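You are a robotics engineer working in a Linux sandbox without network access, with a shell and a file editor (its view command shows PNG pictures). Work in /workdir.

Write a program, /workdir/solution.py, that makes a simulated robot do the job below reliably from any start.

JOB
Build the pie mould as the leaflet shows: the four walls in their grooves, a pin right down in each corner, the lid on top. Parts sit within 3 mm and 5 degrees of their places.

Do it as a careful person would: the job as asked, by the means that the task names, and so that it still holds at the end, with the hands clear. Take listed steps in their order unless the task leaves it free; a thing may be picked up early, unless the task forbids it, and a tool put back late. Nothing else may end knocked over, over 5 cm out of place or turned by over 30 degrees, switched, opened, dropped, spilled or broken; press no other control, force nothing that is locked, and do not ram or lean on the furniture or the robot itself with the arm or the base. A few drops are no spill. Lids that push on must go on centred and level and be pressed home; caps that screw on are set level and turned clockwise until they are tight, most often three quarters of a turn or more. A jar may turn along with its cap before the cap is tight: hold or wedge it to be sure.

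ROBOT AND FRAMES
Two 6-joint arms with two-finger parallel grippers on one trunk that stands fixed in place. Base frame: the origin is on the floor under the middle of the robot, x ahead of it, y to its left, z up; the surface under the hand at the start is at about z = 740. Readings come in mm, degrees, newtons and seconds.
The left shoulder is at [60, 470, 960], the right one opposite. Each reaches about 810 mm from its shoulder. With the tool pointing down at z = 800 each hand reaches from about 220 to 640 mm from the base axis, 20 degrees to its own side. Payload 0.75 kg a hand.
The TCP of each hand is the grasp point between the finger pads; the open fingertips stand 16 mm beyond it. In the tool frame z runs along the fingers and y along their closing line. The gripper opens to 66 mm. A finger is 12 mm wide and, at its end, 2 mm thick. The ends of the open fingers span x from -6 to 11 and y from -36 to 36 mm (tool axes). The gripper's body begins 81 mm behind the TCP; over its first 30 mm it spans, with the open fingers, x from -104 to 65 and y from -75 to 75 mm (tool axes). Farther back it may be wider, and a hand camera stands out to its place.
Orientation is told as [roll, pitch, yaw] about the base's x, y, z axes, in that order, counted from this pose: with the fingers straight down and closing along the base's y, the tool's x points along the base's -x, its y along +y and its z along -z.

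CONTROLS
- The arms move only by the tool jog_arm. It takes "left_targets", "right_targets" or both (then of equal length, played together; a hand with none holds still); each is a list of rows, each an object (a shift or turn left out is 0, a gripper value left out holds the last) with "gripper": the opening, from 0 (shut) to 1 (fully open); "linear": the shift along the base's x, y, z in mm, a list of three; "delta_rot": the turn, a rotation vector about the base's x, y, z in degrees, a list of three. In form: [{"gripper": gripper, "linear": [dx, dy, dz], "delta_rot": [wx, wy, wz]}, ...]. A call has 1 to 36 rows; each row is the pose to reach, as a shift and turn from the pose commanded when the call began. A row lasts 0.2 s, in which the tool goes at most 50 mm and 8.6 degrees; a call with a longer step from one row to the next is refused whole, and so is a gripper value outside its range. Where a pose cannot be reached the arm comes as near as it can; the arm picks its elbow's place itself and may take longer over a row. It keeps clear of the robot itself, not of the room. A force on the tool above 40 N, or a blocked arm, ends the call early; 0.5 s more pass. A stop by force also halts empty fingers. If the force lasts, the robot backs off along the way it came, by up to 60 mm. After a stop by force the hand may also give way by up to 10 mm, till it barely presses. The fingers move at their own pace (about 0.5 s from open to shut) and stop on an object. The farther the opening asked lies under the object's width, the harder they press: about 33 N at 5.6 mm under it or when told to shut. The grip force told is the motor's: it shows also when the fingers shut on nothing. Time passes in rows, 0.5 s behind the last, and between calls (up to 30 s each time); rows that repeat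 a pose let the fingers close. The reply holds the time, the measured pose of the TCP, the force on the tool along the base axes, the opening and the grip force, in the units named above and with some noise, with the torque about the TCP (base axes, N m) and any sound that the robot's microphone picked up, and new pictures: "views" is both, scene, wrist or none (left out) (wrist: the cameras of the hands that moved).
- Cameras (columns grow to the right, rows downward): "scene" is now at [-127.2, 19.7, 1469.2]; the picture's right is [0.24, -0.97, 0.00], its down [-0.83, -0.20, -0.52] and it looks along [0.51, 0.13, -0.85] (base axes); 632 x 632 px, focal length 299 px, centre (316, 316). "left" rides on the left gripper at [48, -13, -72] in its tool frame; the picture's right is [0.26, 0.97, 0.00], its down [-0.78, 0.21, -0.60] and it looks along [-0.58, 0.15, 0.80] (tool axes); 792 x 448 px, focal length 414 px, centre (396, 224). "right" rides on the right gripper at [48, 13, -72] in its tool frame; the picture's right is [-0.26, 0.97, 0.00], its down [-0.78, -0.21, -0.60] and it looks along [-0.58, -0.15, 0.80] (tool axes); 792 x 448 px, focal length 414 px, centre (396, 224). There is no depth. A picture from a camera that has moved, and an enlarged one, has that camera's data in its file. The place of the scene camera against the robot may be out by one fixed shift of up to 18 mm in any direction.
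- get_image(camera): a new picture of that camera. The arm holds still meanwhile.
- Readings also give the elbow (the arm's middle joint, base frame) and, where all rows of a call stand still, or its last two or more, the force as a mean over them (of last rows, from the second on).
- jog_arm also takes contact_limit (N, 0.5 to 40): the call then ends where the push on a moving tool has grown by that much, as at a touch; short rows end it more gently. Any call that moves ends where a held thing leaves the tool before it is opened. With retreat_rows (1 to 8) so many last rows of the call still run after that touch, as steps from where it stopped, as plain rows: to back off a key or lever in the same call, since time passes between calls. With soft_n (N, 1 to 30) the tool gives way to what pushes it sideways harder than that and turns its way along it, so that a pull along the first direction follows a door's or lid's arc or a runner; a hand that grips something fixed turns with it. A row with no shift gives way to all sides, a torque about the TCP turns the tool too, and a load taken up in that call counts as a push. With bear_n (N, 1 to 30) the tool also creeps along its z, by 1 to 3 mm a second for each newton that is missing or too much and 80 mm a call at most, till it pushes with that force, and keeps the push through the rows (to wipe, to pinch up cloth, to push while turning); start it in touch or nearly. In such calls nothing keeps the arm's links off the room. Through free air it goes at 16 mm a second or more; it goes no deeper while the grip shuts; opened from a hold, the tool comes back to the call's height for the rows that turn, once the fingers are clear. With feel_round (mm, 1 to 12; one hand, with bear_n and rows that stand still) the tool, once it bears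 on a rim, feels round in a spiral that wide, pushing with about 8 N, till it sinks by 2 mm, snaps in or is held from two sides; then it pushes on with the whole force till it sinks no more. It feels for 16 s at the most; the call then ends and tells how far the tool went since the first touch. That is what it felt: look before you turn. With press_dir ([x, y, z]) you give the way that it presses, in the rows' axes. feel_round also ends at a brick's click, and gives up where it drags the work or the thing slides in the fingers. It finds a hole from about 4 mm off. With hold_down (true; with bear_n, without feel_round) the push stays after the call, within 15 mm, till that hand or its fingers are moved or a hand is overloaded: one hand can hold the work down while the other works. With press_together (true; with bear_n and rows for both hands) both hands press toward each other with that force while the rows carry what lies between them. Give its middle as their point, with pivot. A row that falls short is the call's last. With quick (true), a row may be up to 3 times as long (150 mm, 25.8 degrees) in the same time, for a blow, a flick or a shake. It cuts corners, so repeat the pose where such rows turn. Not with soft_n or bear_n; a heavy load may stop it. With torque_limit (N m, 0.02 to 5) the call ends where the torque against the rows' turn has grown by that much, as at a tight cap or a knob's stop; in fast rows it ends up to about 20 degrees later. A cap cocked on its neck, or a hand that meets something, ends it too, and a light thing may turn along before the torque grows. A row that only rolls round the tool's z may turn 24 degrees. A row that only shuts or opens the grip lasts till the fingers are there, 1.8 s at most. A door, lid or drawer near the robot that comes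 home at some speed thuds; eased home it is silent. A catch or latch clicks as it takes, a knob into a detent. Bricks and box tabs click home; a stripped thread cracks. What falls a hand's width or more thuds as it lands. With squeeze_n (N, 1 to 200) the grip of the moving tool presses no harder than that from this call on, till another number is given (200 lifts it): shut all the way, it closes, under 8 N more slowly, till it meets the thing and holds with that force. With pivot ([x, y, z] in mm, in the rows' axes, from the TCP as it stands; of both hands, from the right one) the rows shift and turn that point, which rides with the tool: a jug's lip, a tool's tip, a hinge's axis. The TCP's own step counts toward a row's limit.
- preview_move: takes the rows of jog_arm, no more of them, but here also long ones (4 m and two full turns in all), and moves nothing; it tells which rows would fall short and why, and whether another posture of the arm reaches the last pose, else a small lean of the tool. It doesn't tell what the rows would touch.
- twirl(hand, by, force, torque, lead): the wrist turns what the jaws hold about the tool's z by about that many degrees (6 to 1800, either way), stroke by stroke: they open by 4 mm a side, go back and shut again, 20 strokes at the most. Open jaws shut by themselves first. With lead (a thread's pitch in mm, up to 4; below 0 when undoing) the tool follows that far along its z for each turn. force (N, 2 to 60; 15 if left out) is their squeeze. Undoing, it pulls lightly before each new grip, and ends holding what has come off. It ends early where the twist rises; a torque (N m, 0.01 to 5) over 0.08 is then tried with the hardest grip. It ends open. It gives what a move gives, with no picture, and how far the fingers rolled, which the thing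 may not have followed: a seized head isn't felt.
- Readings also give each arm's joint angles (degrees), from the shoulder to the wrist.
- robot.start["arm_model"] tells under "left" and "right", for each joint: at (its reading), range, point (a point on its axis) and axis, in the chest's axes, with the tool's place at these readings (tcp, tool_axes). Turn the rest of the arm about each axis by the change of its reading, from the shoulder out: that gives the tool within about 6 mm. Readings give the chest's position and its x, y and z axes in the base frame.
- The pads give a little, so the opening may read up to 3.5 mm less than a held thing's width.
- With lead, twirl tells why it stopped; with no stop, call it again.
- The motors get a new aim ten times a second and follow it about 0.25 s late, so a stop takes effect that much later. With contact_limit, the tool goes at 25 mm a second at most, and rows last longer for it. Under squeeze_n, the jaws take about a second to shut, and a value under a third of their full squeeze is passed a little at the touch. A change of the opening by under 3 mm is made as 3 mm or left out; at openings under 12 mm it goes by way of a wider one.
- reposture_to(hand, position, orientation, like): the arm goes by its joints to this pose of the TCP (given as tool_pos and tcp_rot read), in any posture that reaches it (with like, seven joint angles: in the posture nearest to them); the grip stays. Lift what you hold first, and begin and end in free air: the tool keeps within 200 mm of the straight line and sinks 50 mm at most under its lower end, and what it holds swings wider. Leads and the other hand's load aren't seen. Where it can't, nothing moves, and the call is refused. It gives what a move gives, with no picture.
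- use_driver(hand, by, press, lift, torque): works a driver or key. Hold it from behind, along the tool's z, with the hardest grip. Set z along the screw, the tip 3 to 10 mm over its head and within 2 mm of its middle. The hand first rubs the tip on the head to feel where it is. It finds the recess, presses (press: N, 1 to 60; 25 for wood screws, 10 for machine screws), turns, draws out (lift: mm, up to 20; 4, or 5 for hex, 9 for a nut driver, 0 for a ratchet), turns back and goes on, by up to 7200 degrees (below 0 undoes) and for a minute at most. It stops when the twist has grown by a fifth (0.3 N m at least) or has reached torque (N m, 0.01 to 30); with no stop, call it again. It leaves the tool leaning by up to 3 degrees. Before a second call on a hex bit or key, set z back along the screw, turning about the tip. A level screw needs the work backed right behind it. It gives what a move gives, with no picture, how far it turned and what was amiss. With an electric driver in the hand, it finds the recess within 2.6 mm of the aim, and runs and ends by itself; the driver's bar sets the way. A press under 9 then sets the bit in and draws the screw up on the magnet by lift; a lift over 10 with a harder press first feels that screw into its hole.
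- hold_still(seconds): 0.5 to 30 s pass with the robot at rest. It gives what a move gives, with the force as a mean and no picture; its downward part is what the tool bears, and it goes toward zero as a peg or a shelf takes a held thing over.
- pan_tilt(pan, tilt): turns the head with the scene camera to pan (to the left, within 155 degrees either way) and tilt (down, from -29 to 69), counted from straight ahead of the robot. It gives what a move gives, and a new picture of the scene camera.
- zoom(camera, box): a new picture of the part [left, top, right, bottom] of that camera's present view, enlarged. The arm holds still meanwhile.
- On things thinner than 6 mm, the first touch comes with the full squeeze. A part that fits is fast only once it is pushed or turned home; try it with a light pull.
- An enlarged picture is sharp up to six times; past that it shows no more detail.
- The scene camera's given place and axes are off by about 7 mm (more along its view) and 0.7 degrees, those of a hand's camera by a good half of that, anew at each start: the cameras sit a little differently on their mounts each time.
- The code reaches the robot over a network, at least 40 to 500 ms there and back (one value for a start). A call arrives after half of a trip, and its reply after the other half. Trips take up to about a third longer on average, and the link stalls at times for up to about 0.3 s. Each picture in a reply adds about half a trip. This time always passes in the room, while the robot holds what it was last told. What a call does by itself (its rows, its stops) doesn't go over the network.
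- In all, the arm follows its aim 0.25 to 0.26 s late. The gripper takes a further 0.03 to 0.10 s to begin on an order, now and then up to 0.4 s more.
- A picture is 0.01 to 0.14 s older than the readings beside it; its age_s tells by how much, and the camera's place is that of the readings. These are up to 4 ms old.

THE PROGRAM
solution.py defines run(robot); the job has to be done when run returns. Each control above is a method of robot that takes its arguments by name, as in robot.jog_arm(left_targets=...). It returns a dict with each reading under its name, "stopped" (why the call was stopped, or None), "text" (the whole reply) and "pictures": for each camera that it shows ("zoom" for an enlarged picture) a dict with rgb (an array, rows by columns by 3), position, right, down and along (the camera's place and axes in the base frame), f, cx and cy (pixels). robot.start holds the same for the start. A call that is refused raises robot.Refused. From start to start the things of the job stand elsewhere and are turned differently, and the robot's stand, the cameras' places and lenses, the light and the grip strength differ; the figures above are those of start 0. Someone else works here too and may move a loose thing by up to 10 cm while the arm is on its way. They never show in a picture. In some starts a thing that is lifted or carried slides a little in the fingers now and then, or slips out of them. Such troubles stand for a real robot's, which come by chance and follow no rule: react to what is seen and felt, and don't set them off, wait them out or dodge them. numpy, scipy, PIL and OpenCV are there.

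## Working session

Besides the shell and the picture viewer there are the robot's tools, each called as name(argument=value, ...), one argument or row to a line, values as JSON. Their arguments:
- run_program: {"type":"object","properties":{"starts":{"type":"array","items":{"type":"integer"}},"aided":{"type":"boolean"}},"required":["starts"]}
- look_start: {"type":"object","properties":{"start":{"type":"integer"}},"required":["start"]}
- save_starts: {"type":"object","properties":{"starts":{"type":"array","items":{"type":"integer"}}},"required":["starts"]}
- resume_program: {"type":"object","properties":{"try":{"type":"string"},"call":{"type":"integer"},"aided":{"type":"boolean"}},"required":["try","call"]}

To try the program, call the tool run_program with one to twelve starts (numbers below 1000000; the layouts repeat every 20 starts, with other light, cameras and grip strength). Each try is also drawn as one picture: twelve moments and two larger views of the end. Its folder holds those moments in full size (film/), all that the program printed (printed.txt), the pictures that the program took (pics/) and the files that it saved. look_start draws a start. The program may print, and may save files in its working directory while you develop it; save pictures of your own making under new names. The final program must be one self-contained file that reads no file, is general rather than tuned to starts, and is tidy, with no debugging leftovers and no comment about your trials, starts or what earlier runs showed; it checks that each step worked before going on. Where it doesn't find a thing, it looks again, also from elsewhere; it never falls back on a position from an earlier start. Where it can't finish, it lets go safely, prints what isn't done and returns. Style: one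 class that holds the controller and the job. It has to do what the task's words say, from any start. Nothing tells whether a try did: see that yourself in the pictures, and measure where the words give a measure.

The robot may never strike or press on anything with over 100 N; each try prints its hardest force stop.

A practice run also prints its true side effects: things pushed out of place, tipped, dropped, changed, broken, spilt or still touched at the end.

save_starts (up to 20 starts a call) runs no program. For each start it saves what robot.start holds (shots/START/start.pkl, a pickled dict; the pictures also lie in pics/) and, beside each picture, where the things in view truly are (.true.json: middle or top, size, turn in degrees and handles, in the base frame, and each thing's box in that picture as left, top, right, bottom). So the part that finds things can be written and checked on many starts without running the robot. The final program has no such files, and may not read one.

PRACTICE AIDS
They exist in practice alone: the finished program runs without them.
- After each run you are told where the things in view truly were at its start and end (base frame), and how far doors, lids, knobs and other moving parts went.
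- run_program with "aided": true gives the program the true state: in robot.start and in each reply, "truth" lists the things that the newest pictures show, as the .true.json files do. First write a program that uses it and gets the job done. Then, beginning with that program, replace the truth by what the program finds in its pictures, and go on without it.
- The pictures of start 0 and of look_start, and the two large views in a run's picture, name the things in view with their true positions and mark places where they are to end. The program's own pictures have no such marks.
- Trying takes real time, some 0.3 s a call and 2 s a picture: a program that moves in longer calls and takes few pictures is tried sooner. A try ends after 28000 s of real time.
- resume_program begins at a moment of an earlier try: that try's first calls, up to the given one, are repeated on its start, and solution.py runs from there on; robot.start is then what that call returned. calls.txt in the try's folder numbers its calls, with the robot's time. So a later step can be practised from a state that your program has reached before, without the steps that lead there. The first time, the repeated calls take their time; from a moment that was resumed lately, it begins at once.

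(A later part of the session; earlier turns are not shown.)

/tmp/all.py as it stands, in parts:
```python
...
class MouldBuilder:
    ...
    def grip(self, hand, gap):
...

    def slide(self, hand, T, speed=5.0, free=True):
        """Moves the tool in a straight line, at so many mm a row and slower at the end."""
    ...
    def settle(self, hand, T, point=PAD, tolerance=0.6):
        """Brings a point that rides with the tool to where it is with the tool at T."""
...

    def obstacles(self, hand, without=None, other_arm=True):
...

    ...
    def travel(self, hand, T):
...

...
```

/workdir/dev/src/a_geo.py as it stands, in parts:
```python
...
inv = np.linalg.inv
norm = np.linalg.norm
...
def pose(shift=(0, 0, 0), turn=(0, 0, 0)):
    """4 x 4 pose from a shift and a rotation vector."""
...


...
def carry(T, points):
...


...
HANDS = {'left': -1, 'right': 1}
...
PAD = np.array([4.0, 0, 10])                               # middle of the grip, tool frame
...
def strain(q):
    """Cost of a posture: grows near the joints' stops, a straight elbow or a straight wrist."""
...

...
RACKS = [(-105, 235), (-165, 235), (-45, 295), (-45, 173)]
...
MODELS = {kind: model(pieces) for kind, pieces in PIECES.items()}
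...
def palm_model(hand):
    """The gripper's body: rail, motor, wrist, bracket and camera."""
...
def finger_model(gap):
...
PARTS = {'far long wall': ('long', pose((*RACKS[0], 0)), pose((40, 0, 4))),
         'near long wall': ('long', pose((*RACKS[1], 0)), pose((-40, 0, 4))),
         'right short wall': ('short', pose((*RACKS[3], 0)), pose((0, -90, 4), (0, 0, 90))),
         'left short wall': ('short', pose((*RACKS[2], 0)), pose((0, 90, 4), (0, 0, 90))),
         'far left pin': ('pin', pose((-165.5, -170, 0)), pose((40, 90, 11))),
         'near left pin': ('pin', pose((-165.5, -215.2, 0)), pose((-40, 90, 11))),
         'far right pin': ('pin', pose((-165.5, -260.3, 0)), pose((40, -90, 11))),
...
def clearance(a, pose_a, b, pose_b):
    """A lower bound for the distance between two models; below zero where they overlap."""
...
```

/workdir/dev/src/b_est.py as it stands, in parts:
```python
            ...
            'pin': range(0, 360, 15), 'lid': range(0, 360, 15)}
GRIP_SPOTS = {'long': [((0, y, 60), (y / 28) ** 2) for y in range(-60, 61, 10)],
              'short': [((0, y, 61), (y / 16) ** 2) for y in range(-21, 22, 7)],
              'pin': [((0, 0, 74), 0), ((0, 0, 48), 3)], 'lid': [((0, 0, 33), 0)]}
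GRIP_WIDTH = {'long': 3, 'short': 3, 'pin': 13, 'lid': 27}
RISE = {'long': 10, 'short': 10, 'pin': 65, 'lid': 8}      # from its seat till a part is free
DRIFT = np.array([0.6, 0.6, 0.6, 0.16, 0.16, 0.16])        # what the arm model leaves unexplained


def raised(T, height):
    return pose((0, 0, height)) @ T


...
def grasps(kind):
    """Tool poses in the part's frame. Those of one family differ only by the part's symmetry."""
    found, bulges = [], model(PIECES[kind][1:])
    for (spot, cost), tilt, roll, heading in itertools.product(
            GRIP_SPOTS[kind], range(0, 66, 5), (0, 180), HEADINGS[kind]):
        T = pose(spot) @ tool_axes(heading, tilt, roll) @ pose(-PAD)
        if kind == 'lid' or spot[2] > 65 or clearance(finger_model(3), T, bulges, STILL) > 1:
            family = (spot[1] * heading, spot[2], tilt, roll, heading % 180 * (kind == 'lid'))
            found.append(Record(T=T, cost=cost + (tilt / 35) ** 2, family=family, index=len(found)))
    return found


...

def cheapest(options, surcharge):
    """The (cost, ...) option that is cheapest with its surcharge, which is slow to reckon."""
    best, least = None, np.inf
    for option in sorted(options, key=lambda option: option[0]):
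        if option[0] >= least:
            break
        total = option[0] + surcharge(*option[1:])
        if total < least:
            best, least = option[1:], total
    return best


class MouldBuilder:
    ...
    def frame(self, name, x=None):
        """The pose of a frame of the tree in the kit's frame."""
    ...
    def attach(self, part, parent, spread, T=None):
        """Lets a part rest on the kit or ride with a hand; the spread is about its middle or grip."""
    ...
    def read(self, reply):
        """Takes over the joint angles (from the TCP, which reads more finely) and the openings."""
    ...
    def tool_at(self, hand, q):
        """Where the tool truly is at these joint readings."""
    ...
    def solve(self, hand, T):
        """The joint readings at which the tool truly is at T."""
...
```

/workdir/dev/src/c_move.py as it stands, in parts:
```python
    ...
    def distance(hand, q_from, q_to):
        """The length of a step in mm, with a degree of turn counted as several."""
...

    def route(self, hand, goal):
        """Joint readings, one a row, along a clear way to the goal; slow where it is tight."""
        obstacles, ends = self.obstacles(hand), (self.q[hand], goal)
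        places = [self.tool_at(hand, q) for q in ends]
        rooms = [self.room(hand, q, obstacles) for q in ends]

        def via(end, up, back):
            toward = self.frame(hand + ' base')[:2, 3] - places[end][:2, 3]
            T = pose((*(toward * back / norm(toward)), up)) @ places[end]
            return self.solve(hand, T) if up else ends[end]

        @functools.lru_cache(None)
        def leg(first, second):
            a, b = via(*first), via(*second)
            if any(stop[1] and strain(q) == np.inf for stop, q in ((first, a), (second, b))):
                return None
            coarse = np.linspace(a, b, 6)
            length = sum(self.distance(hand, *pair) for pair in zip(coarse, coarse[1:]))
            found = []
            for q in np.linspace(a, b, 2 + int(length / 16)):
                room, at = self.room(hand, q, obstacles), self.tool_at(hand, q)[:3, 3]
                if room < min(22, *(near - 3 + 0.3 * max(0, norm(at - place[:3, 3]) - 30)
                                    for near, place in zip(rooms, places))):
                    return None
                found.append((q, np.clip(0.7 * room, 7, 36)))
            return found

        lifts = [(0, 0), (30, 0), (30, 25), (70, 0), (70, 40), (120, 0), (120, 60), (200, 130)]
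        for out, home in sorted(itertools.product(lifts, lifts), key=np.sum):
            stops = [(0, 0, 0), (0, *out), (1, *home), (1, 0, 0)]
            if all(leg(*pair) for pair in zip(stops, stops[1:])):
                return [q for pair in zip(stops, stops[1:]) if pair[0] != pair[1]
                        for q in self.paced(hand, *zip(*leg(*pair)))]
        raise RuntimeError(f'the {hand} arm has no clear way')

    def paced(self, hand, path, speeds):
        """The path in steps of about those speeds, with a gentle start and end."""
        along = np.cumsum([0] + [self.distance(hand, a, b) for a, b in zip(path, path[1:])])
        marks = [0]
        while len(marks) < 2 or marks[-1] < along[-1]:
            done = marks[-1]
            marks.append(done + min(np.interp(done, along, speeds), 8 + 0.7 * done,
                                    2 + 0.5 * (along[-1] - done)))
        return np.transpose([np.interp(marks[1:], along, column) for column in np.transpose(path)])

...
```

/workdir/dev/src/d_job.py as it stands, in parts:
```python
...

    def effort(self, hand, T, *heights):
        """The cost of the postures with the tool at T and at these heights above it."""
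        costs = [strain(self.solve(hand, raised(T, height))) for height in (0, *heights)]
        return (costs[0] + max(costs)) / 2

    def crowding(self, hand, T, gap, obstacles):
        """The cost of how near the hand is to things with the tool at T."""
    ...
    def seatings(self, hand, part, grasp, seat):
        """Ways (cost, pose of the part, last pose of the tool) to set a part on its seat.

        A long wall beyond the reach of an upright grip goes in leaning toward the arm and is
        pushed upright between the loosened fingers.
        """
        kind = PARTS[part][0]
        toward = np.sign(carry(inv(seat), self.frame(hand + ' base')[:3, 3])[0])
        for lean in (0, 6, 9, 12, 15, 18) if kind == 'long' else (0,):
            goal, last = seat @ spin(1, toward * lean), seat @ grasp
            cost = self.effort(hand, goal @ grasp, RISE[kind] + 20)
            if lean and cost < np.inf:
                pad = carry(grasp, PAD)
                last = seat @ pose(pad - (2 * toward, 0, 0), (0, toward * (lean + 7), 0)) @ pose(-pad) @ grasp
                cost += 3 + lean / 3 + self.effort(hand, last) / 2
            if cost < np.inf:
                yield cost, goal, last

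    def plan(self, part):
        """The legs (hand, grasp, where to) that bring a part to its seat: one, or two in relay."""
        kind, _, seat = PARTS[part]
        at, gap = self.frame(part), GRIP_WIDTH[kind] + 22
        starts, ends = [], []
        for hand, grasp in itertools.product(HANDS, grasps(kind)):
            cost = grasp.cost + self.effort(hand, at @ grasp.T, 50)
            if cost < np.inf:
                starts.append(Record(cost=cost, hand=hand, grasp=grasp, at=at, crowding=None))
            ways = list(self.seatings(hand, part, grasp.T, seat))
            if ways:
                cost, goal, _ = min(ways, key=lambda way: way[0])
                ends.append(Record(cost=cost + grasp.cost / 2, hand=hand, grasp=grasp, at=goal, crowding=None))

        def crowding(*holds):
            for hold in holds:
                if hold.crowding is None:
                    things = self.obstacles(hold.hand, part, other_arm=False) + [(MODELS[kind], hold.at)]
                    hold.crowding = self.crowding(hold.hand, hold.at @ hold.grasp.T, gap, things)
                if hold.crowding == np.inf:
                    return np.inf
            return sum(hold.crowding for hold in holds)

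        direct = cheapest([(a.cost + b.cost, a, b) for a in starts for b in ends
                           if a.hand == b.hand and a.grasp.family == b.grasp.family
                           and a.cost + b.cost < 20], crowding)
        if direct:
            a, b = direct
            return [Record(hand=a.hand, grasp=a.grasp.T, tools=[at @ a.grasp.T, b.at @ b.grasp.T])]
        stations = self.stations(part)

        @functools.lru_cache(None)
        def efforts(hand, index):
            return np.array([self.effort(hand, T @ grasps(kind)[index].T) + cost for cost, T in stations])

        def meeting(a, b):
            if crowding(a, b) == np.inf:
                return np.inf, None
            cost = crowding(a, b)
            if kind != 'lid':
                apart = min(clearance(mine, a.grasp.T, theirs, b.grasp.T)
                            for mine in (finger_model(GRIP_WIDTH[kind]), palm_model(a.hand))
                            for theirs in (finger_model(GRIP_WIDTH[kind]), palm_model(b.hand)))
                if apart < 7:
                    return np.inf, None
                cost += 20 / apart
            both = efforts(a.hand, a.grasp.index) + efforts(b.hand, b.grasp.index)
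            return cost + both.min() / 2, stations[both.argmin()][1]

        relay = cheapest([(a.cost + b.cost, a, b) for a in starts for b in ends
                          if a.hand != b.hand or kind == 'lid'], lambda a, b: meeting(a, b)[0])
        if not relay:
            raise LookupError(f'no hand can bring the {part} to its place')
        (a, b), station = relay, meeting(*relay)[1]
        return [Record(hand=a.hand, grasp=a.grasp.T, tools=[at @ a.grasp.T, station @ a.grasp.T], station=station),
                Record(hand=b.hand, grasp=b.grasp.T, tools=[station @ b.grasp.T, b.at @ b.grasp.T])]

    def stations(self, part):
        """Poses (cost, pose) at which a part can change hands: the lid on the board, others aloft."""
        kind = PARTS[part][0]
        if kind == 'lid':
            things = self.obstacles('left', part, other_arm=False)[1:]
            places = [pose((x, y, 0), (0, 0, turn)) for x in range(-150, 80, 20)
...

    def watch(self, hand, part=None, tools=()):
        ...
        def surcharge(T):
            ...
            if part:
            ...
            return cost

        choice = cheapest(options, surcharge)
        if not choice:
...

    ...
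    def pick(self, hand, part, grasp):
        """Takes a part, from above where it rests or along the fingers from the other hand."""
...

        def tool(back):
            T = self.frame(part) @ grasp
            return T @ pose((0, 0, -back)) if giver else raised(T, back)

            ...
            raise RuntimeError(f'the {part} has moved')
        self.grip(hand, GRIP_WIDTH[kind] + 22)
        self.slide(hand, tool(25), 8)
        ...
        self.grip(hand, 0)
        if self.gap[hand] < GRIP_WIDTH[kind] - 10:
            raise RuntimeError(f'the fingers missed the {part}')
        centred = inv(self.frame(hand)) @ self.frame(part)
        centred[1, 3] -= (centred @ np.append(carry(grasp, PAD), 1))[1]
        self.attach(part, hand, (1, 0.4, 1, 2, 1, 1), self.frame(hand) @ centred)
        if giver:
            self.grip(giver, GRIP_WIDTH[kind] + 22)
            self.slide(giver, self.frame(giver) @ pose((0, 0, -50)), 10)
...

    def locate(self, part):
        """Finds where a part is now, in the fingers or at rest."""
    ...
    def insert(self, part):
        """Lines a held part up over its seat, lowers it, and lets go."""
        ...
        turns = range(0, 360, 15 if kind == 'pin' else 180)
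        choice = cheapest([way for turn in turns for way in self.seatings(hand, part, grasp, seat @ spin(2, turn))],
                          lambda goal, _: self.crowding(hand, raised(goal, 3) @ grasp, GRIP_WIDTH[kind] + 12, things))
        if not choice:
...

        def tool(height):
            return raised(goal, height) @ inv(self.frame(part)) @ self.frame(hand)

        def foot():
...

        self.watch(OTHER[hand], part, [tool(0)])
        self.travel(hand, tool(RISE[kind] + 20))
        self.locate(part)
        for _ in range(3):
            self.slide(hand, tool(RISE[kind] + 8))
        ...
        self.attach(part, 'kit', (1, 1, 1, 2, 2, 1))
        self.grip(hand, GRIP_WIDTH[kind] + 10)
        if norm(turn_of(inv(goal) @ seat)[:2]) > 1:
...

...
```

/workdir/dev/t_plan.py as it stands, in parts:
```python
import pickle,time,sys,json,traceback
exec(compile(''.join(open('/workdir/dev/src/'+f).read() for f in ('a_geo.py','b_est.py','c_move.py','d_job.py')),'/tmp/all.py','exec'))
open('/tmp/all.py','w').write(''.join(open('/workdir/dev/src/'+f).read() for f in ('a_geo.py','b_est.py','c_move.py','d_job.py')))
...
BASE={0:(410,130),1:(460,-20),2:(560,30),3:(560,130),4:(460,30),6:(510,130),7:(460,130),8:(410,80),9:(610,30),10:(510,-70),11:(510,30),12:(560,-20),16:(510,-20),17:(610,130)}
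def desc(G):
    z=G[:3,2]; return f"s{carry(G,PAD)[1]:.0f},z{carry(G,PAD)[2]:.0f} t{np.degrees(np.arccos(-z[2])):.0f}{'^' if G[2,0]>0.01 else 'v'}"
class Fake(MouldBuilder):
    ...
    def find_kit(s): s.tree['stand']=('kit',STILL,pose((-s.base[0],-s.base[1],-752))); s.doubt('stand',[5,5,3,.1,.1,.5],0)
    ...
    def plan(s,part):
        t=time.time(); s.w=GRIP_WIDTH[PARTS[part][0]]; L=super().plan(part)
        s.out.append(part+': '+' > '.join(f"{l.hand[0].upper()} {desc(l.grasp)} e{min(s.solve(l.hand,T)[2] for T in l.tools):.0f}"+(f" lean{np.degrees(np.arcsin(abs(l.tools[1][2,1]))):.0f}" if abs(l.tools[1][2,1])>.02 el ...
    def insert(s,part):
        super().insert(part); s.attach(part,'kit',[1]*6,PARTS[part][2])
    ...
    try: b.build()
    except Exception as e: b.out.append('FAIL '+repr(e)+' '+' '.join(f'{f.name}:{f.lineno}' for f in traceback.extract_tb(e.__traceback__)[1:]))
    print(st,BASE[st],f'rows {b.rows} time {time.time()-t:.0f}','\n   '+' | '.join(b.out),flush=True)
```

```bash
cd /workdir/dev/src; python - <<'EOF'
def sub(p,*pairs):
    s=open(p).read()
    for a,b in pairs:
        assert s.count(a)==1,(a,s.count(a)); s=s.replace(a,b)
    open(p,'w').write(s)
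sub('b_est.py',
("""GRIP_SPOTS = {'long': [((0, y, 60), (y / 28) ** 2) for y in range(-60, 61, 10)],
              'short': [((0, y, 61), (y / 16) ** 2) for y in range(-21, 22, 7)],
              'pin': [((0, 0, 74), 0), ((0, 0, 48), 3)], 'lid': [((0, 0, 33), 0)]}
GRIP_WIDTH = {'long': 3, 'short': 3, 'pin': 13, 'lid': 27}
RISE = {'long': 10, 'short': 10, 'pin': 65, 'lid': 8}      # from its seat till a part is free
""","""# (y and z on the part, its width there, cost)
GRIP_SPOTS = {'long': [(y, 60, 3, (y / 28) ** 2) for y in range(-60, 61, 10)],
              'short': [(y, z, 3, (y / 16) ** 2 + (z - 61) / 3) for y in range(-21, 22, 7)
                        for z in (61, 65)] + [(y, 61, 11, 6) for y in (-40, 40)],
              'pin': [(0, 74, 13, 0), (0, 48, 4, 3)], 'lid': [(0, 33, 27, 0)]}
RISE = {'long': 10, 'short': 10, 'pin': 65, 'lid': 15}     # from its seat till a part is free
"""),
("""    for (spot, cost), tilt""","    for (y, z, width, cost), tilt"),
("T = pose(spot) @","T = pose((0, y, z)) @"),
("if kind == 'lid' or spot[2] > 65 or clearance","if width > 10 or clearance"),
("(spot[1] * heading, spot[2], tilt","(y * heading, z, tilt"),
("Record(T=T, cost=cost + (tilt / 35) ** 2, family=family, index=len(found))","Record(T=T, width=width, cost=cost + (tilt / 35) ** 2, family=family,\n                                index=len(found))"),
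)
sub('d_job.py',
("at, gap = self.frame(part), GRIP_WIDTH[kind] + 22","at = self.frame(part)"),
("hold.at @ hold.grasp.T, gap, things)","hold.at @ hold.grasp.T, hold.grasp.width + 20, things)"),
("Record(hand=a.hand, grasp=a.grasp.T, tools=[at @ a.grasp.T, b.at","Record(hand=a.hand, grasp=a.grasp, tools=[at @ a.grasp.T, b.at"),
("Record(hand=a.hand, grasp=a.grasp.T, tools=[at @ a.grasp.T, station","Record(hand=a.hand, grasp=a.grasp, tools=[at @ a.grasp.T, station"),
("Record(hand=b.hand, grasp=b.grasp.T,","Record(hand=b.hand, grasp=b.grasp,"),
("(finger_model(GRIP_WIDTH[kind]), palm_model(a.hand))","(finger_model(a.grasp.width), palm_model(a.hand))"),
("(finger_model(GRIP_WIDTH[kind]), palm_model(b.hand))","(finger_model(b.grasp.width), palm_model(b.hand))"),
("T = self.frame(part) @ grasp\n","T = self.frame(part) @ grasp.T\n"),
("self.grip(hand, GRIP_WIDTH[kind] + 22)","self.grip(hand, grasp.width + 20)"),
("GRIP_WIDTH[kind] - 10","grasp.width - 8"),
("np.append(carry(grasp, PAD), 1)","np.append(carry(grasp.T, PAD), 1)"),
("self.grip(giver, GRIP_WIDTH[kind] + 22)","self.grip(giver, self.gap[giver] + 20)"),
("grasp, GRIP_WIDTH[kind] + 12, things)","grasp, self.gap[hand] + 12, things)"),
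("self.grip(hand, GRIP_WIDTH[kind] + 10)","self.grip(hand, self.gap[hand] + 12)"),
("""        def tool(height):
            return raised(goal, height) @ inv(self.frame(part)) @ self.frame(hand)
""","""        # A short wall comes in from outside, between the round knuckles, which guide it.
        outward = np.sign(seat[1, 3]) * (kind == 'short')

        def tool(height, aside=0):
            return pose((0, aside * outward, height)) @ goal @ inv(self.frame(part)) @ self.frame(hand)
"""),
("""        self.travel(hand, tool(RISE[kind] + 20))
        self.locate(part)
""","""        self.travel(hand, tool(RISE[kind] + 20, 22))
        self.locate(part)
        if outward:
            self.slide(hand, tool(RISE[kind] + 10, 10))
            self.settle(hand, tool(RISE[kind] + 10, 10), foot())
"""),
)
sub('../t_plan.py',("s.w=GRIP_WIDTH[PARTS[part][0]]; ",""),("desc(l.grasp)","desc(l.grasp.T)"),("    def insert(s,part):","    def pick(s,h,p,g): s.w=g.width; super().pick(h,p,g)\n    def insert(s,part):"),
("{f.name}:{f.lineno}' for f in traceback.extract_tb(e.__traceback__)[1:]","{f.name}:{f.lineno}' for f in traceback.extract_tb(e.__traceback__)[1:] if 'all' in f.filename"))
EOF
cd /workdir/dev; export OMP_NUM_THREADS=1 OPENBLAS_NUM_THREADS=1; (timeout 550 python t_plan.py 1 2 3 16 > /tmp/p1.txt 2>&1 &) ; timeout 550 python t_plan.py 9 17 12 11 > /tmp/p2.txt 2>&1; sleep 10; cat /tmp/p1.txt /tmp/p2.txt
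```

```text
1 (460, -20) rows 425 time 60 
   far long wall: L s10,z60 t25^ e39 | near long wall: L s0,z60 t10^ e45 | right short wall: L s-7,z61 t15^ e59 > R s40,z61 t55v e107 (50s) | FAIL RuntimeError('the right short wall cannot be set in with this grip') build:1150 insert:1095
2 (560, 30) rows 429 time 29 
   far long wall: L s40,z60 t50v e36 | near long wall: L s10,z60 t20^ e43 | right short wall: L s-7,z61 t15^ e53 > R s40,z61 t55v e79 (19s) | FAIL RuntimeError('the right short wall cannot be set in with this grip') build:1150 insert:1095
3 (560, 130) rows 312 time 7 
   far long wall: L s10,z60 t30^ e42 | near long wall: L s0,z60 t0v e49 | right short wall: L s7,z61 t25^ e38 | FAIL RuntimeError('the left arm does not reach') build:1150 insert:1108 travel:882
9 (610, 30) rows 386 time 16 
   far long wall: L s40,z60 t35^ e39 lean18 | near long wall: L s20,z60 t40v e41 | right short wall: L s-7,z61 t0v e45 > R s40,z61 t60v e70 (8s) | FAIL RuntimeError('the right arm has no clear way') build:1149 fetch:1137 pick:1058 travel:883 route:867
17 (610, 130) rows 333 time 8 
   far long wall: L s10,z60 t30^ e42 lean12 | near long wall: L s0,z60 t15^ e41 | right short wall: L s14,z65 t40v e37 | FAIL RuntimeError('the left arm does not reach') build:1150 insert:1108 travel:882
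12 (560, -20) rows 449 time 31 
   far long wall: L s10,z60 t35^ e38 lean18 | near long wall: L s20,z60 t30^ e40 | right short wall: L s0,z61 t10^ e44 > R s40,z61 t60v e87 (22s) | FAIL RuntimeError('the right short wall cannot be set in with this grip') build:1150 insert:1095
11 (510, 30) rows 435 time 39 
   far long wall: L s10,z60 t30^ e40 | near long wall: L s0,z60 t10^ e47 | right short wall: L s-7,z61 t15^ e59 > R s40,z61 t55v e88 (29s) | FAIL RuntimeError('the right short wall cannot be set in with this grip') build:1150 insert:1095
```

```bash
cd /workdir/dev/src; cat > ../sub.py <<'EOF'
def sub(p,*pairs):
    p='/workdir/dev/'+p; s=open(p).read()
    for a,b in pairs:
        assert s.count(a)==1,(a,s.count(a)); s=s.replace(a,b)
    open(p,'w').write(s)
EOF
cd ..; python - <<'EOF'
from sub import sub
sub('src/a_geo.py',("""         'right short wall': ('short', pose((*RACKS[3], 0)), pose((0, -90, 4), (0, 0, 90))),
         'left short wall': ('short', pose((*RACKS[2], 0)), pose((0, 90, 4), (0, 0, 90))),
""","""         'left short wall': ('short', pose((*RACKS[2], 0)), pose((0, 90, 4), (0, 0, 90))),
         'right short wall': ('short', pose((*RACKS[3], 0)), pose((0, -90, 4), (0, 0, 90))),
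"""))
sub('src/b_est.py',("""def raised(T, height):
    return pose((0, 0, height)) @ T
""","""def raised(T, height, aside=0):
    return pose((0, aside, height)) @ T


def outward(part):
    \"\"\"A short wall comes in from outside along y, between the round knuckles, which guide it.\"\"\"
    kind, _, seat = PARTS[part]
    return np.sign(seat[1, 3]) if kind == 'short' else 0
"""))
sub('src/d_job.py',
("""    def effort(self, hand, T, *heights):
        \"\"\"The cost of the postures with the tool at T and at these heights above it.\"\"\"
        costs = [strain(self.solve(hand, raised(T, height))) for height in (0, *heights)]
""","""    def effort(self, hand, *tools):
        \"\"\"The cost of the postures for these tool poses, of which the first counts most.\"\"\"
        costs = [strain(self.solve(hand, T)) for T in tools]
"""),
("cost = self.effort(hand, goal @ grasp, RISE[kind] + 20)","cost = self.effort(hand, goal @ grasp, raised(goal @ grasp, RISE[kind] + 20, 18 * outward(part)))"),
("self.effort(hand, at @ grasp.T, 50)","self.effort(hand, at @ grasp.T, raised(at @ grasp.T, 50))"),
("""            if ways:
""","""            if ways and not (kind == 'short' and grasp.width > 3):
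"""),
("""        # A short wall comes in from outside, between the round knuckles, which guide it.
        outward = np.sign(seat[1, 3]) * (kind == 'short')

""",""),
("return pose((0, aside * outward, height)) @ goal @","return raised(goal, height, aside * outward(part)) @"),
("tool(RISE[kind] + 20, 22)","tool(RISE[kind] + 20, 18)"),
("if outward:","if outward(part):"),
("""                          if a.hand != b.hand or kind == 'lid'], lambda""","""                          if kind == 'lid' or a.hand != b.hand and norm(a.grasp.back - b.grasp.back) > 130], lambda"""),
)
sub('src/b_est.py',("index=len(found))","index=len(found), back=carry(T, (0, 0, -90)))"))
EOF
export OMP_NUM_THREADS=1 OPENBLAS_NUM_THREADS=1; (timeout 550 python t_plan.py 1 2 3 16 > /tmp/p1.txt 2>&1 &) ; timeout 550 python t_plan.py 9 17 12 11 > /tmp/p2.txt 2>&1; sleep 10; cat /tmp/p1.txt /tmp/p2.txt
```

```text
1 (460, -20) rows 504 time 20 
   far long wall: L s10,z60 t25^ e39 | near long wall: L s0,z60 t10^ e45 | left short wall: L s0,z61 t0v e53 | right short wall: L s-21,z65 t20^ e58 > R s7,z65 t50v e101 | FAIL RuntimeError('the right arm has no clear way') build:1152 fetch:1140 pick:1064 travel:889 route:873
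2 (560, 30) rows 501 time 16 
   far long wall: L s40,z60 t50v e36 | near long wall: L s10,z60 t20^ e43 | left short wall: L s0,z61 t10^ e44 | right short wall: L s-21,z65 t20^ e42 > R s7,z65 t50v e69 | FAIL RuntimeError('the right arm has no clear way') build:1152 fetch:1140 pick:1064 travel:889 route:873
3 (560, 130) rows 1336 time 20 
   far long wall: L s10,z60 t30^ e42 | near long wall: L s0,z60 t0v e49 | left short wall: L s0,z61 t0v e53 | right short wall: L s0,z61 t35^ e50 | far left pin: L s0,z74 t15^ e55 | near left pin: L s0,z74 t25^ e50 | far right pin: L s0,z74 t35v e47 | near right pin: R s0,z74 t35v e50 | lid: L s0,z33 t40^ e44
e right short wall cannot be set in with this grip') build:1150 insert:1095
9 (610, 30) rows 489 time 16 
   far long wall: L s40,z60 t35^ e39 lean18 | near long wall: L s20,z60 t40v e41 | left short wall: L s0,z61 t25^ e46 | FAIL LookupError('no hand can bring the right short wall to its place') build:1152 fetch:1134 plan:998
17 (610, 130) rows 462 time 19 
   far long wall: L s10,z60 t30^ e42 lean12 | near long wall: L s0,z60 t15^ e41 | left short wall: L s0,z61 t10^ e50 | right short wall: L s0,z61 t50v e44 | FAIL RuntimeError('the left arm has no clear way') build:1153 insert:1111 travel:889 route:873
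12 (560, -20) rows 509 time 12 
   far long wall: L s10,z60 t35^ e38 lean18 | near long wall: L s20,z60 t30^ e40 | left short wall: L s0,z61 t20^ e41 | right short wall: L s-40,z61 t5^ e32 > R s0,z65 t55v e84 | FAIL RuntimeError('the right arm has no clear way') build:1152 fetch:1140 pick:1064 travel:889 route:873
11 (510, 30) rows 499 time 13 
   far long wall: L s10,z60 t30^ e40 | near long wall: L s0,z60 t10^ e47 | left short wall: L s0,z61 t0v e50 | right short wall: L s-21,z65 t20^ e58 > R s7,z65 t50v e80 | FAIL RuntimeError('the right arm has no clear way') build:1152 fetch:1140 pick:1064 travel:889 route:873
```

```bash
cd /workdir/dev; cat > t_dbg.py <<'EOF'
from t_plan import *
st=int(sys.argv[1])
d=pickle.load(open(f'/workdir/shots/{st}/start.pkl','rb')); b=Fake(Record(start=d)); b.base=BASE[st]; b.out=[]; b.cal=False
b.find_kit()
for p in list(PARTS)[:3]: b.attach(p,'kit',[1]*6,PARTS[p][2])
part='right short wall'; kind='short'; seat=PARTS[part][2]; at=b.frame(part)
def dd(g): return desc(g.T)+f" dir{np.sign(g.T[1,2]):.0f}"
for hand in HANDS:
  things=b.obstacles(hand,part,False)
  S=[(g.cost+b.effort(hand,at@g.T,raised(at@g.T,50))+b.crowding(hand,at@g.T,g.width+20,things+[(MODELS[kind],at)]),g) for g in grasps(kind)]
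  print(hand,'starts',[(round(c,1),dd(g)) for c,g in sorted(S,key=lambda s:s[0]) if c<np.inf and (abs(carry(g.T,PAD)[1])>20 or -g.T[2,2]<.8)][:40])
  S=[(min([w[0] for w in b.seatings(hand,part,g.T,seat)]+[np.inf])+b.crowding(hand,seat@g.T,g.width+20,things+[(MODELS[kind],seat)]),g) for g in grasps(kind)]
  print(hand,'ends',[(round(c,1),dd(g)) for c,g in sorted(S,key=lambda s:s[0]) if c<np.inf and g.width<5][:60])
EOF
python t_dbg.py 9 | sed 's/np.float64//g'
```

```text
left starts [((2.0), 's0,z61 t40^ dir-1'), ((2.2), 's21,z61 t0v dir1'), ((2.2), 's21,z61 t0v dir-1'), ((2.2), 's-7,z61 t40^ dir-1'), ((2.2), 's21,z61 t5^ dir1'), ((2.3), 's21,z61 t0v dir-1'), ((2.3), 's21,z61 t0v dir1'), ((2.3), 's-21,z61 t10^ dir-1'), ((2.3), 's-21,z61 t5v dir-1'), ((2.3), 's21,z61 t5v dir-1'), ((2.3), 's21,z61 t5v dir1'), ((2.3), 's-21,z61 t5^ dir-1'), ((2.3), 's21,z61 t5^ dir-1'), ((2.3), 's7,z61 t40v dir-1'), ((2.3), 's-21,z61 t10v dir-1'), ((2.4), 's0,z61 t40v dir-1'), ((2.4), 's21,z61 t10v dir-1'), ((2.4), 's-21,z61 t15^ dir-1'), ((2.5), 's-21,z61 t0v dir-1'), ((2.5), 's-21,z61 t0v dir1'), ((2.5), 's21,z61 t15v dir-1'), ((2.5), 's-21,z61 t15v dir-1'), ((2.6), 's-7,z61 t40v dir-1'), ((2.6), 's21,z61 t10v dir1'), ((2.6), 's-7,z61 t45^ dir-1'), ((2.6), 's-21,z61 t20^ dir-1'), ((2.6), 's21,z61 t10^ dir1'), ((2.6), 's7,z61 t45v dir-1'), ((2.6), 's0,z61 t45v dir-1'), ((2.8), 's-21,z61 t20v dir-1'), ((2.8), 's-14,z61 t40^ dir-1'), ((2.8), 's-21,z61 t25^ dir-1'), ((2.9), 's-21,z61 t0v dir1'), ((2.9), 's-21,z61 t0v dir-1'), ((2.9), 's0,z61 t50v dir-1'), ((3.1), 's-21,z61 t30^ dir-1'), ((3.1), 's-21,z61 t25v dir-1'), ((3.2), 's-7,z61 t45v dir-1'), ((3.3), 's0,z65 t40^ dir-1'), ((3.3), 's-14,z61 t45^ dir-1')]
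left ends []
right starts []
right ends [((0.7), 's0,z65 t40^ dir-1'), ((0.8), 's-7,z65 t45^ dir-1'), ((0.8), 's-7,z65 t40^ dir-1'), ((0.8), 's7,z65 t35^ dir-1'), ((0.8), 's-14,z65 t45^ dir-1'), ((0.8), 's7,z65 t40^ dir-1'), ((0.8), 's0,z65 t45^ dir-1'), ((0.9), 's14,z65 t40v dir-1'), ((0.9), 's14,z65 t35^ dir-1'), ((0.9), 's7,z65 t45v dir-1'), ((0.9), 's7,z65 t40v dir-1'), ((0.9), 's0,z61 t40^ dir-1'), ((0.9), 's-7,z61 t40^ dir-1'), ((0.9), 's7,z65 t50v dir-1'), ((0.9), 's7,z61 t40v dir-1'), ((0.9), 's-14,z65 t50^ dir-1'), ((0.9), 's-21,z65 t45^ dir-1'), ((1.0), 's0,z65 t50v dir-1'), ((1.0), 's-14,z61 t45^ dir-1'), ((1.0), 's0,z65 t45v dir-1'), ((1.0), 's0,z65 t40v dir-1'), ((1.0), 's-7,z61 t45^ dir-1'), ((1.0), 's-7,z65 t50^ dir-1'), ((1.0), 's7,z61 t45v dir-1'), ((1.0), 's14,z65 t35v dir-1'), ((1.0), 's7,z61 t35^ dir-1'), ((1.1), 's0,z61 t45v dir-1'), ((1.1), 's-21,z65 t50^ dir-1'), ((1.1), 's-21,z61 t45^ dir-1'), ((1.1), 's14,z61 t35v dir-1'), ((1.1), 's0,z65 t55v dir-1'), ((1.2), 's-7,z65 t45v dir-1'), ((1.2), 's0,z61 t40v dir-1'), ((1.3), 's-7,z65 t50v dir-1'), ((1.3), 's0,z65 t35^ dir-1'), ((1.3), 's0,z61 t50v dir-1'), ((1.3), 's-14,z65 t40^ dir-1'), ((1.3), 's0,z61 t35^ dir-1'), ((1.3), 's-7,z65 t55v dir-1'), ((1.4), 's-14,z61 t40^ dir-1'), ((1.4), 's-7,z61 t45v dir-1'), ((1.4), 's-7,z61 t50v dir-1'), ((1.4), 's-14,z65 t45v dir-1'), ((1.4), 's7,z65 t35v dir-1'), ((1.5), 's7,z61 t35v dir-1'), ((1.6), 's-14,z61 t45v dir-1'), ((1.6), 's-7,z61 t40v dir-1'), ((1.6), 's-7,z65 t40v dir-1'), ((1.6), 's14,z65 t30^ dir-1'), ((1.7), 's-14,z65 t50v dir-1'), ((1.8), 's-14,z65 t55v dir-1'), ((1.9), 's-21,z65 t50v dir-1'), ((2.0), 's-14,z61 t50v dir-1'), ((2.5), 's-21,z65 t45v dir-1'), ((2.6), 's-21,z61 t50v dir-1'), ((3.0), 's-21,z61 t45v dir-1'), ((3.0), 's-7,z65 t35^ dir-1'),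 ((3.1), 's0,z65 t35v dir-1'), ((3.2), 's0,z61 t35v dir-1'), ((3.2), 's-7,z61 t35^ dir-1')]
```

```bash
cd /workdir/dev; python - <<'EOF'
from sub import sub
s=open('src/c_move.py').read()
a=s.index("    def route("); b=s.index("    def paced(")
s=s[:a]+'''    def route(self, hand, goal):
        """Joint readings, one a row, along a clear way to the goal; slow where it is tight."""
        obstacles, ends = self.obstacles(hand), (self.q[hand], goal)
        places = [self.tool_at(hand, q) for q in ends]
        rooms = [self.room(hand, q, obstacles) for q in ends]

        def via(end, up=0, back=0, swing=0):
            q = self.solve(hand, raised(places[end], up) @ pose((0, 0, -back))) if up or back else ends[end]
            return q - (0, swing / 11, 0, 0, 0, 0)

        @functools.lru_cache(None)
        def leg(first, second, margin):
            a, b = via(*first), via(*second)
            if any(any(stop[1:]) and strain(q) == np.inf for stop, q in ((first, a), (second, b))):
                return None
            coarse = np.linspace(a, b, 6)
            length = sum(self.distance(hand, *pair) for pair in zip(coarse, coarse[1:]))
            path = np.linspace(a, b, 2 + int(length / 14))
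            speeds = np.zeros(len(path))
            for i in self.random.permutation(len(path)):
                room, at = self.room(hand, path[i], obstacles), self.tool_at(hand, path[i])[:3, 3]
                if room < min(margin, *(0.7 * near - 1 + margin / 70 * max(0, norm(at - place[:3, 3]) - 35)
                                        for near, place in zip(rooms, places))):
                    return None
                speeds[i] = np.clip(0.7 * room, 6, 36)
            return path, speeds

        for margin in (22, 10):
            for out, home in sorted(itertools.product(DETOURS, DETOURS), key=np.sum):
                stops = [(0, 0, 0, 0), (0, *out), (1, *home), (1, 0, 0, 0)]
                legs = [(*pair, margin) for pair in zip(stops, stops[1:]) if pair[0] != pair[1]]
                if all(leg(*piece) for piece in sorted(legs, key=lambda piece: piece[1][0] - piece[0][0])):
                    return [q for piece in legs for q in self.paced(hand, *leg(*piece))]
        raise RuntimeError(f'the {hand} arm has no clear way')

'''+s[b:]
open('src/c_move.py','w').write(s)
sub('src/b_est.py',("DRIFT = np","""# ways out of a tight place: mm straight up, back along the fingers, and up by the shoulder joint
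DETOURS = [(0, 0, 0), (30, 0, 0), (0, 50, 0), (0, 0, 45), (65, 0, 0), (0, 0, 85), (0, 110, 0),
           (110, 0, 0), (0, 0, 140), (70, 90, 0), (0, 0, 250), (0, 120, 250)]
DRIFT = np"""))
s=open('src/d_job.py').read()
a=s.index("    def plan("); b=s.index("    def stations(")
s=s[:a]+'''    def plan(self, part):
        """The legs that bring a part to its seat: one hand's, or two in relay by a station."""
        kind, _, seat = PARTS[part]
        at, all_grasps = self.frame(part), grasps(kind)
        things = {hand: self.obstacles(hand, part, other_arm=False) for hand in HANDS}

        def crowding(hand, grasp, where):
            return self.crowding(hand, where @ grasp.T, grasp.width + 20,
                                 things[hand] + [(MODELS[kind], where)])

        starts, ends = [], {}
        for hand, grasp in itertools.product(HANDS, all_grasps):
            cost = grasp.cost + self.effort(hand, at @ grasp.T, raised(at @ grasp.T, 50))
            if cost < np.inf:
                starts.append((cost, hand, grasp.index))
            if grasp.width == 3 or kind != 'short':
                for cost, goal, _ in self.seatings(hand, part, grasp.T, seat):
                    ends.setdefault((hand, grasp.family), []).append((cost, hand, grasp, goal))

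        @functools.lru_cache(None)
        def start_crowding(hand, index):
            return crowding(hand, all_grasps[index], at)

        @functools.lru_cache(None)
        def finish(hand, family):
            """The cost of the best way to the seat with such a grasp, and the tool's pose there."""
            cost, best = cheapest(ends.get((hand, family), []), crowding)
            return cost, best and best[2] @ best[1].T

        cost, direct = cheapest(starts, lambda hand, index: finish(hand, all_grasps[index].family)[0]
                                + start_crowding(hand, index))
        if cost < 18:
            hand, grasp = direct[0], all_grasps[direct[1]]
            return [Record(hand=hand, grasp=grasp, tools=[at @ grasp.T, finish(hand, grasp.family)[1]])]
        stations = self.stations(part)

        @functools.lru_cache(None)
        def efforts(hand, index):
            T = all_grasps[index].T
            return np.array([cost + self.effort(hand, where @ T) / 2 for cost, where in stations])

        def meeting(giver, first, taker, second):
            cost = 0
            if kind != 'lid':
                a, b = all_grasps[first], all_grasps[second]
                apart = min(clearance(mine, a.T, theirs, b.T)
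                            for mine in (finger_model(a.width), palm_model(giver))
                            for theirs in (finger_model(b.width), palm_model(taker)))
                if apart < 7:
                    return np.inf
                cost = 30 / apart
            return cost + (efforts(giver, first) + efforts(taker, second)).min()

        givers = sorted((cost + start_crowding(*start), *start) for cost, *start in starts)[:250]
        takers = [(grasp.cost + finish(hand, grasp.family)[0], hand, grasp.index)
                  for hand, grasp in itertools.product(HANDS, all_grasps)]
        pairs = [(a + b, giver, first, taker, second) for a, giver, first in givers
                 for b, taker, second in takers if a + b < min(cost, 40) and (kind == 'lid' or giver != taker
                     and norm(all_grasps[first].back - all_grasps[second].back) > 130)]
        _, relay = cheapest(pairs, meeting, patience=300)
        if relay:
            giver, first, taker, second = relay
            station = stations[(efforts(giver, first) + efforts(taker, second)).argmin()][1]
            a, b = all_grasps[first], all_grasps[second]
            return [Record(hand=giver, grasp=a, tools=[at @ a.T, station @ a.T], station=station),
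                    Record(hand=taker, grasp=b, tools=[station @ b.T, finish(taker, b.family)[1]])]
        if direct:
            hand, grasp = direct[0], all_grasps[direct[1]]
            return [Record(hand=hand, grasp=grasp, tools=[at @ grasp.T, finish(hand, grasp.family)[1]])]
        raise LookupError(f'no hand can bring the {part} to its place')

'''+s[b:]
open('src/d_job.py','w').write(s)
sub('src/b_est.py',('''def cheapest(options, surcharge):
    """The (cost, ...) option that is cheapest with its surcharge, which is slow to reckon."""
    best, least = None, np.inf
    for option in sorted(options, key=lambda option: option[0]):
        if option[0] >= least:
            break
        total = option[0] + surcharge(*option[1:])
        if total < least:
            best, least = option[1:], total
    return best
''','''def cheapest(options, surcharge, patience=np.inf):
    """The least total of a (cost, ...) option and its surcharge, and that option or None.

    Surcharges are slow to reckon; the search ends after so many that were no better.
    """
    least, best, waited = np.inf, None, 0
    for cost, *option in sorted(options, key=lambda option: option[0]):
        if cost >= least or best and waited > patience:
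            break
        total = cost + surcharge(*option)
        waited += 1
        if total < least:
            least, best, waited = total, option, 0
    return least, best
'''))
sub('src/c_move.py',("choice = cheapest(","_, choice = cheapest("))
sub('src/d_job.py',("choice = cheapest(options","_, choice = cheapest(options"),("choice = cheapest([way","_, choice = cheapest([way"))
sub('t_plan.py',("'^' if G[2,0]>0.01 else 'v'}","'^' if G[2,0]>0.01 else 'v'}{'+' if z[1]>0 else '-'}"))
EOF
export OMP_NUM_THREADS=1 OPENBLAS_NUM_THREADS=1; (timeout 550 python t_plan.py 1 2 16 10 0 > /tmp/p1.txt 2>&1 &) ; timeout 550 python t_plan.py 9 17 12 11 > /tmp/p2.txt 2>&1; sleep 10; cat /tmp/p1.txt /tmp/p2.txt
```

```text
1 (460, -20) rows 429 time 13 
   far long wall: L s10,z60 t30^- e47 | near long wall: L s0,z60 t10^- e45 | left short wall: L s0,z61 t0v+ e53 | FAIL LookupError('no hand can bring the right short wall to its place') build:1173 fetch:1155 plan:1022
2 (560, 30) rows 422 time 13 
   far long wall: L s50,z60 t50v- e39 | near long wall: L s10,z60 t20^- e43 | left short wall: L s0,z61 t10^- e44 | FAIL LookupError('no hand can bring the right short wall to its place') build:1173 fetch:1155 plan:1022
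16 (510, -20) rows 422 time 13 
   far long wall: L s30,z60 t40^- e40 | near long wall: L s10,z60 t20^- e46 | left short wall: L s0,z61 t10^- e47 | FAIL LookupError('no hand can bring the right short wall to its place') build:1173 fetch:1155 plan:1022
10 (510, -70) rows 1284 time 24 
   far long wall: R s-30,z60 t40^+ e44 | near long wall: R s-10,z60 t35^+ e47 | left short wall: L s0,z61 t20^- e39 | right short wall: R s-14,z61 t35v+ e27 | far left pin: R s0,z74 t35^+ e47 | near left pin: R s0,z74 t25v- e57 | far right pin: R s0,z74 t10v- e59 | near right pin: R s0,z74 t0v+ e72 | lid: R s0,z33 t10^+ e47
9 (610, 30) rows 457 time 13 
   far long wall: L s40,z60 t40v- e41 lean18 | near long wall: L s20,z60 t40v- e41 | left short wall: L s0,z61 t25^- e46 | FAIL LookupError('no hand can bring the right short wall to its place') build:1173 fetch:1155 plan:1022
17 (610, 130) rows 1328 time 26 
   far long wall: L s10,z60 t35^- e36 lean9 | near long wall: L s10,z60 t15^- e44 | left short wall: L s0,z61 t10^- e50 | right short wall: L s0,z61 t50v- e44 | far left pin: L s0,z74 t25^- e56 | near left pin: L s0,z74 t30^- e47 | far right pin: L s0,z74 t50^- e44 | near right pin: R s0,z74 t45^+ e47 | lid: R s0,z33 t10^- e28 > L s0,z33 t35^- e37 (5s) | FAIL NotImplementedError() build:1173 fetch:1163
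12 (560, -20) rows 436 time 13 
   far long wall: L s30,z60 t40^- e37 lean12 | near long wall: L s20,z60 t30^- e40 | left short wall: L s0,z61 t20^- e41 | FAIL LookupError('no hand can bring the right short wall to its place') build:1173 fetch:1155 plan:1022
11 (510, 30) rows 438 time 12 
   far long wall: L s10,z60 t30^- e40 | near long wall: L s0,z60 t10^- e47 | left short wall: L s0,z61 t0v+ e50 | FAIL LookupError('no hand can bring the right short wall to its place') build:1173 fetch:1155 plan:1022
```

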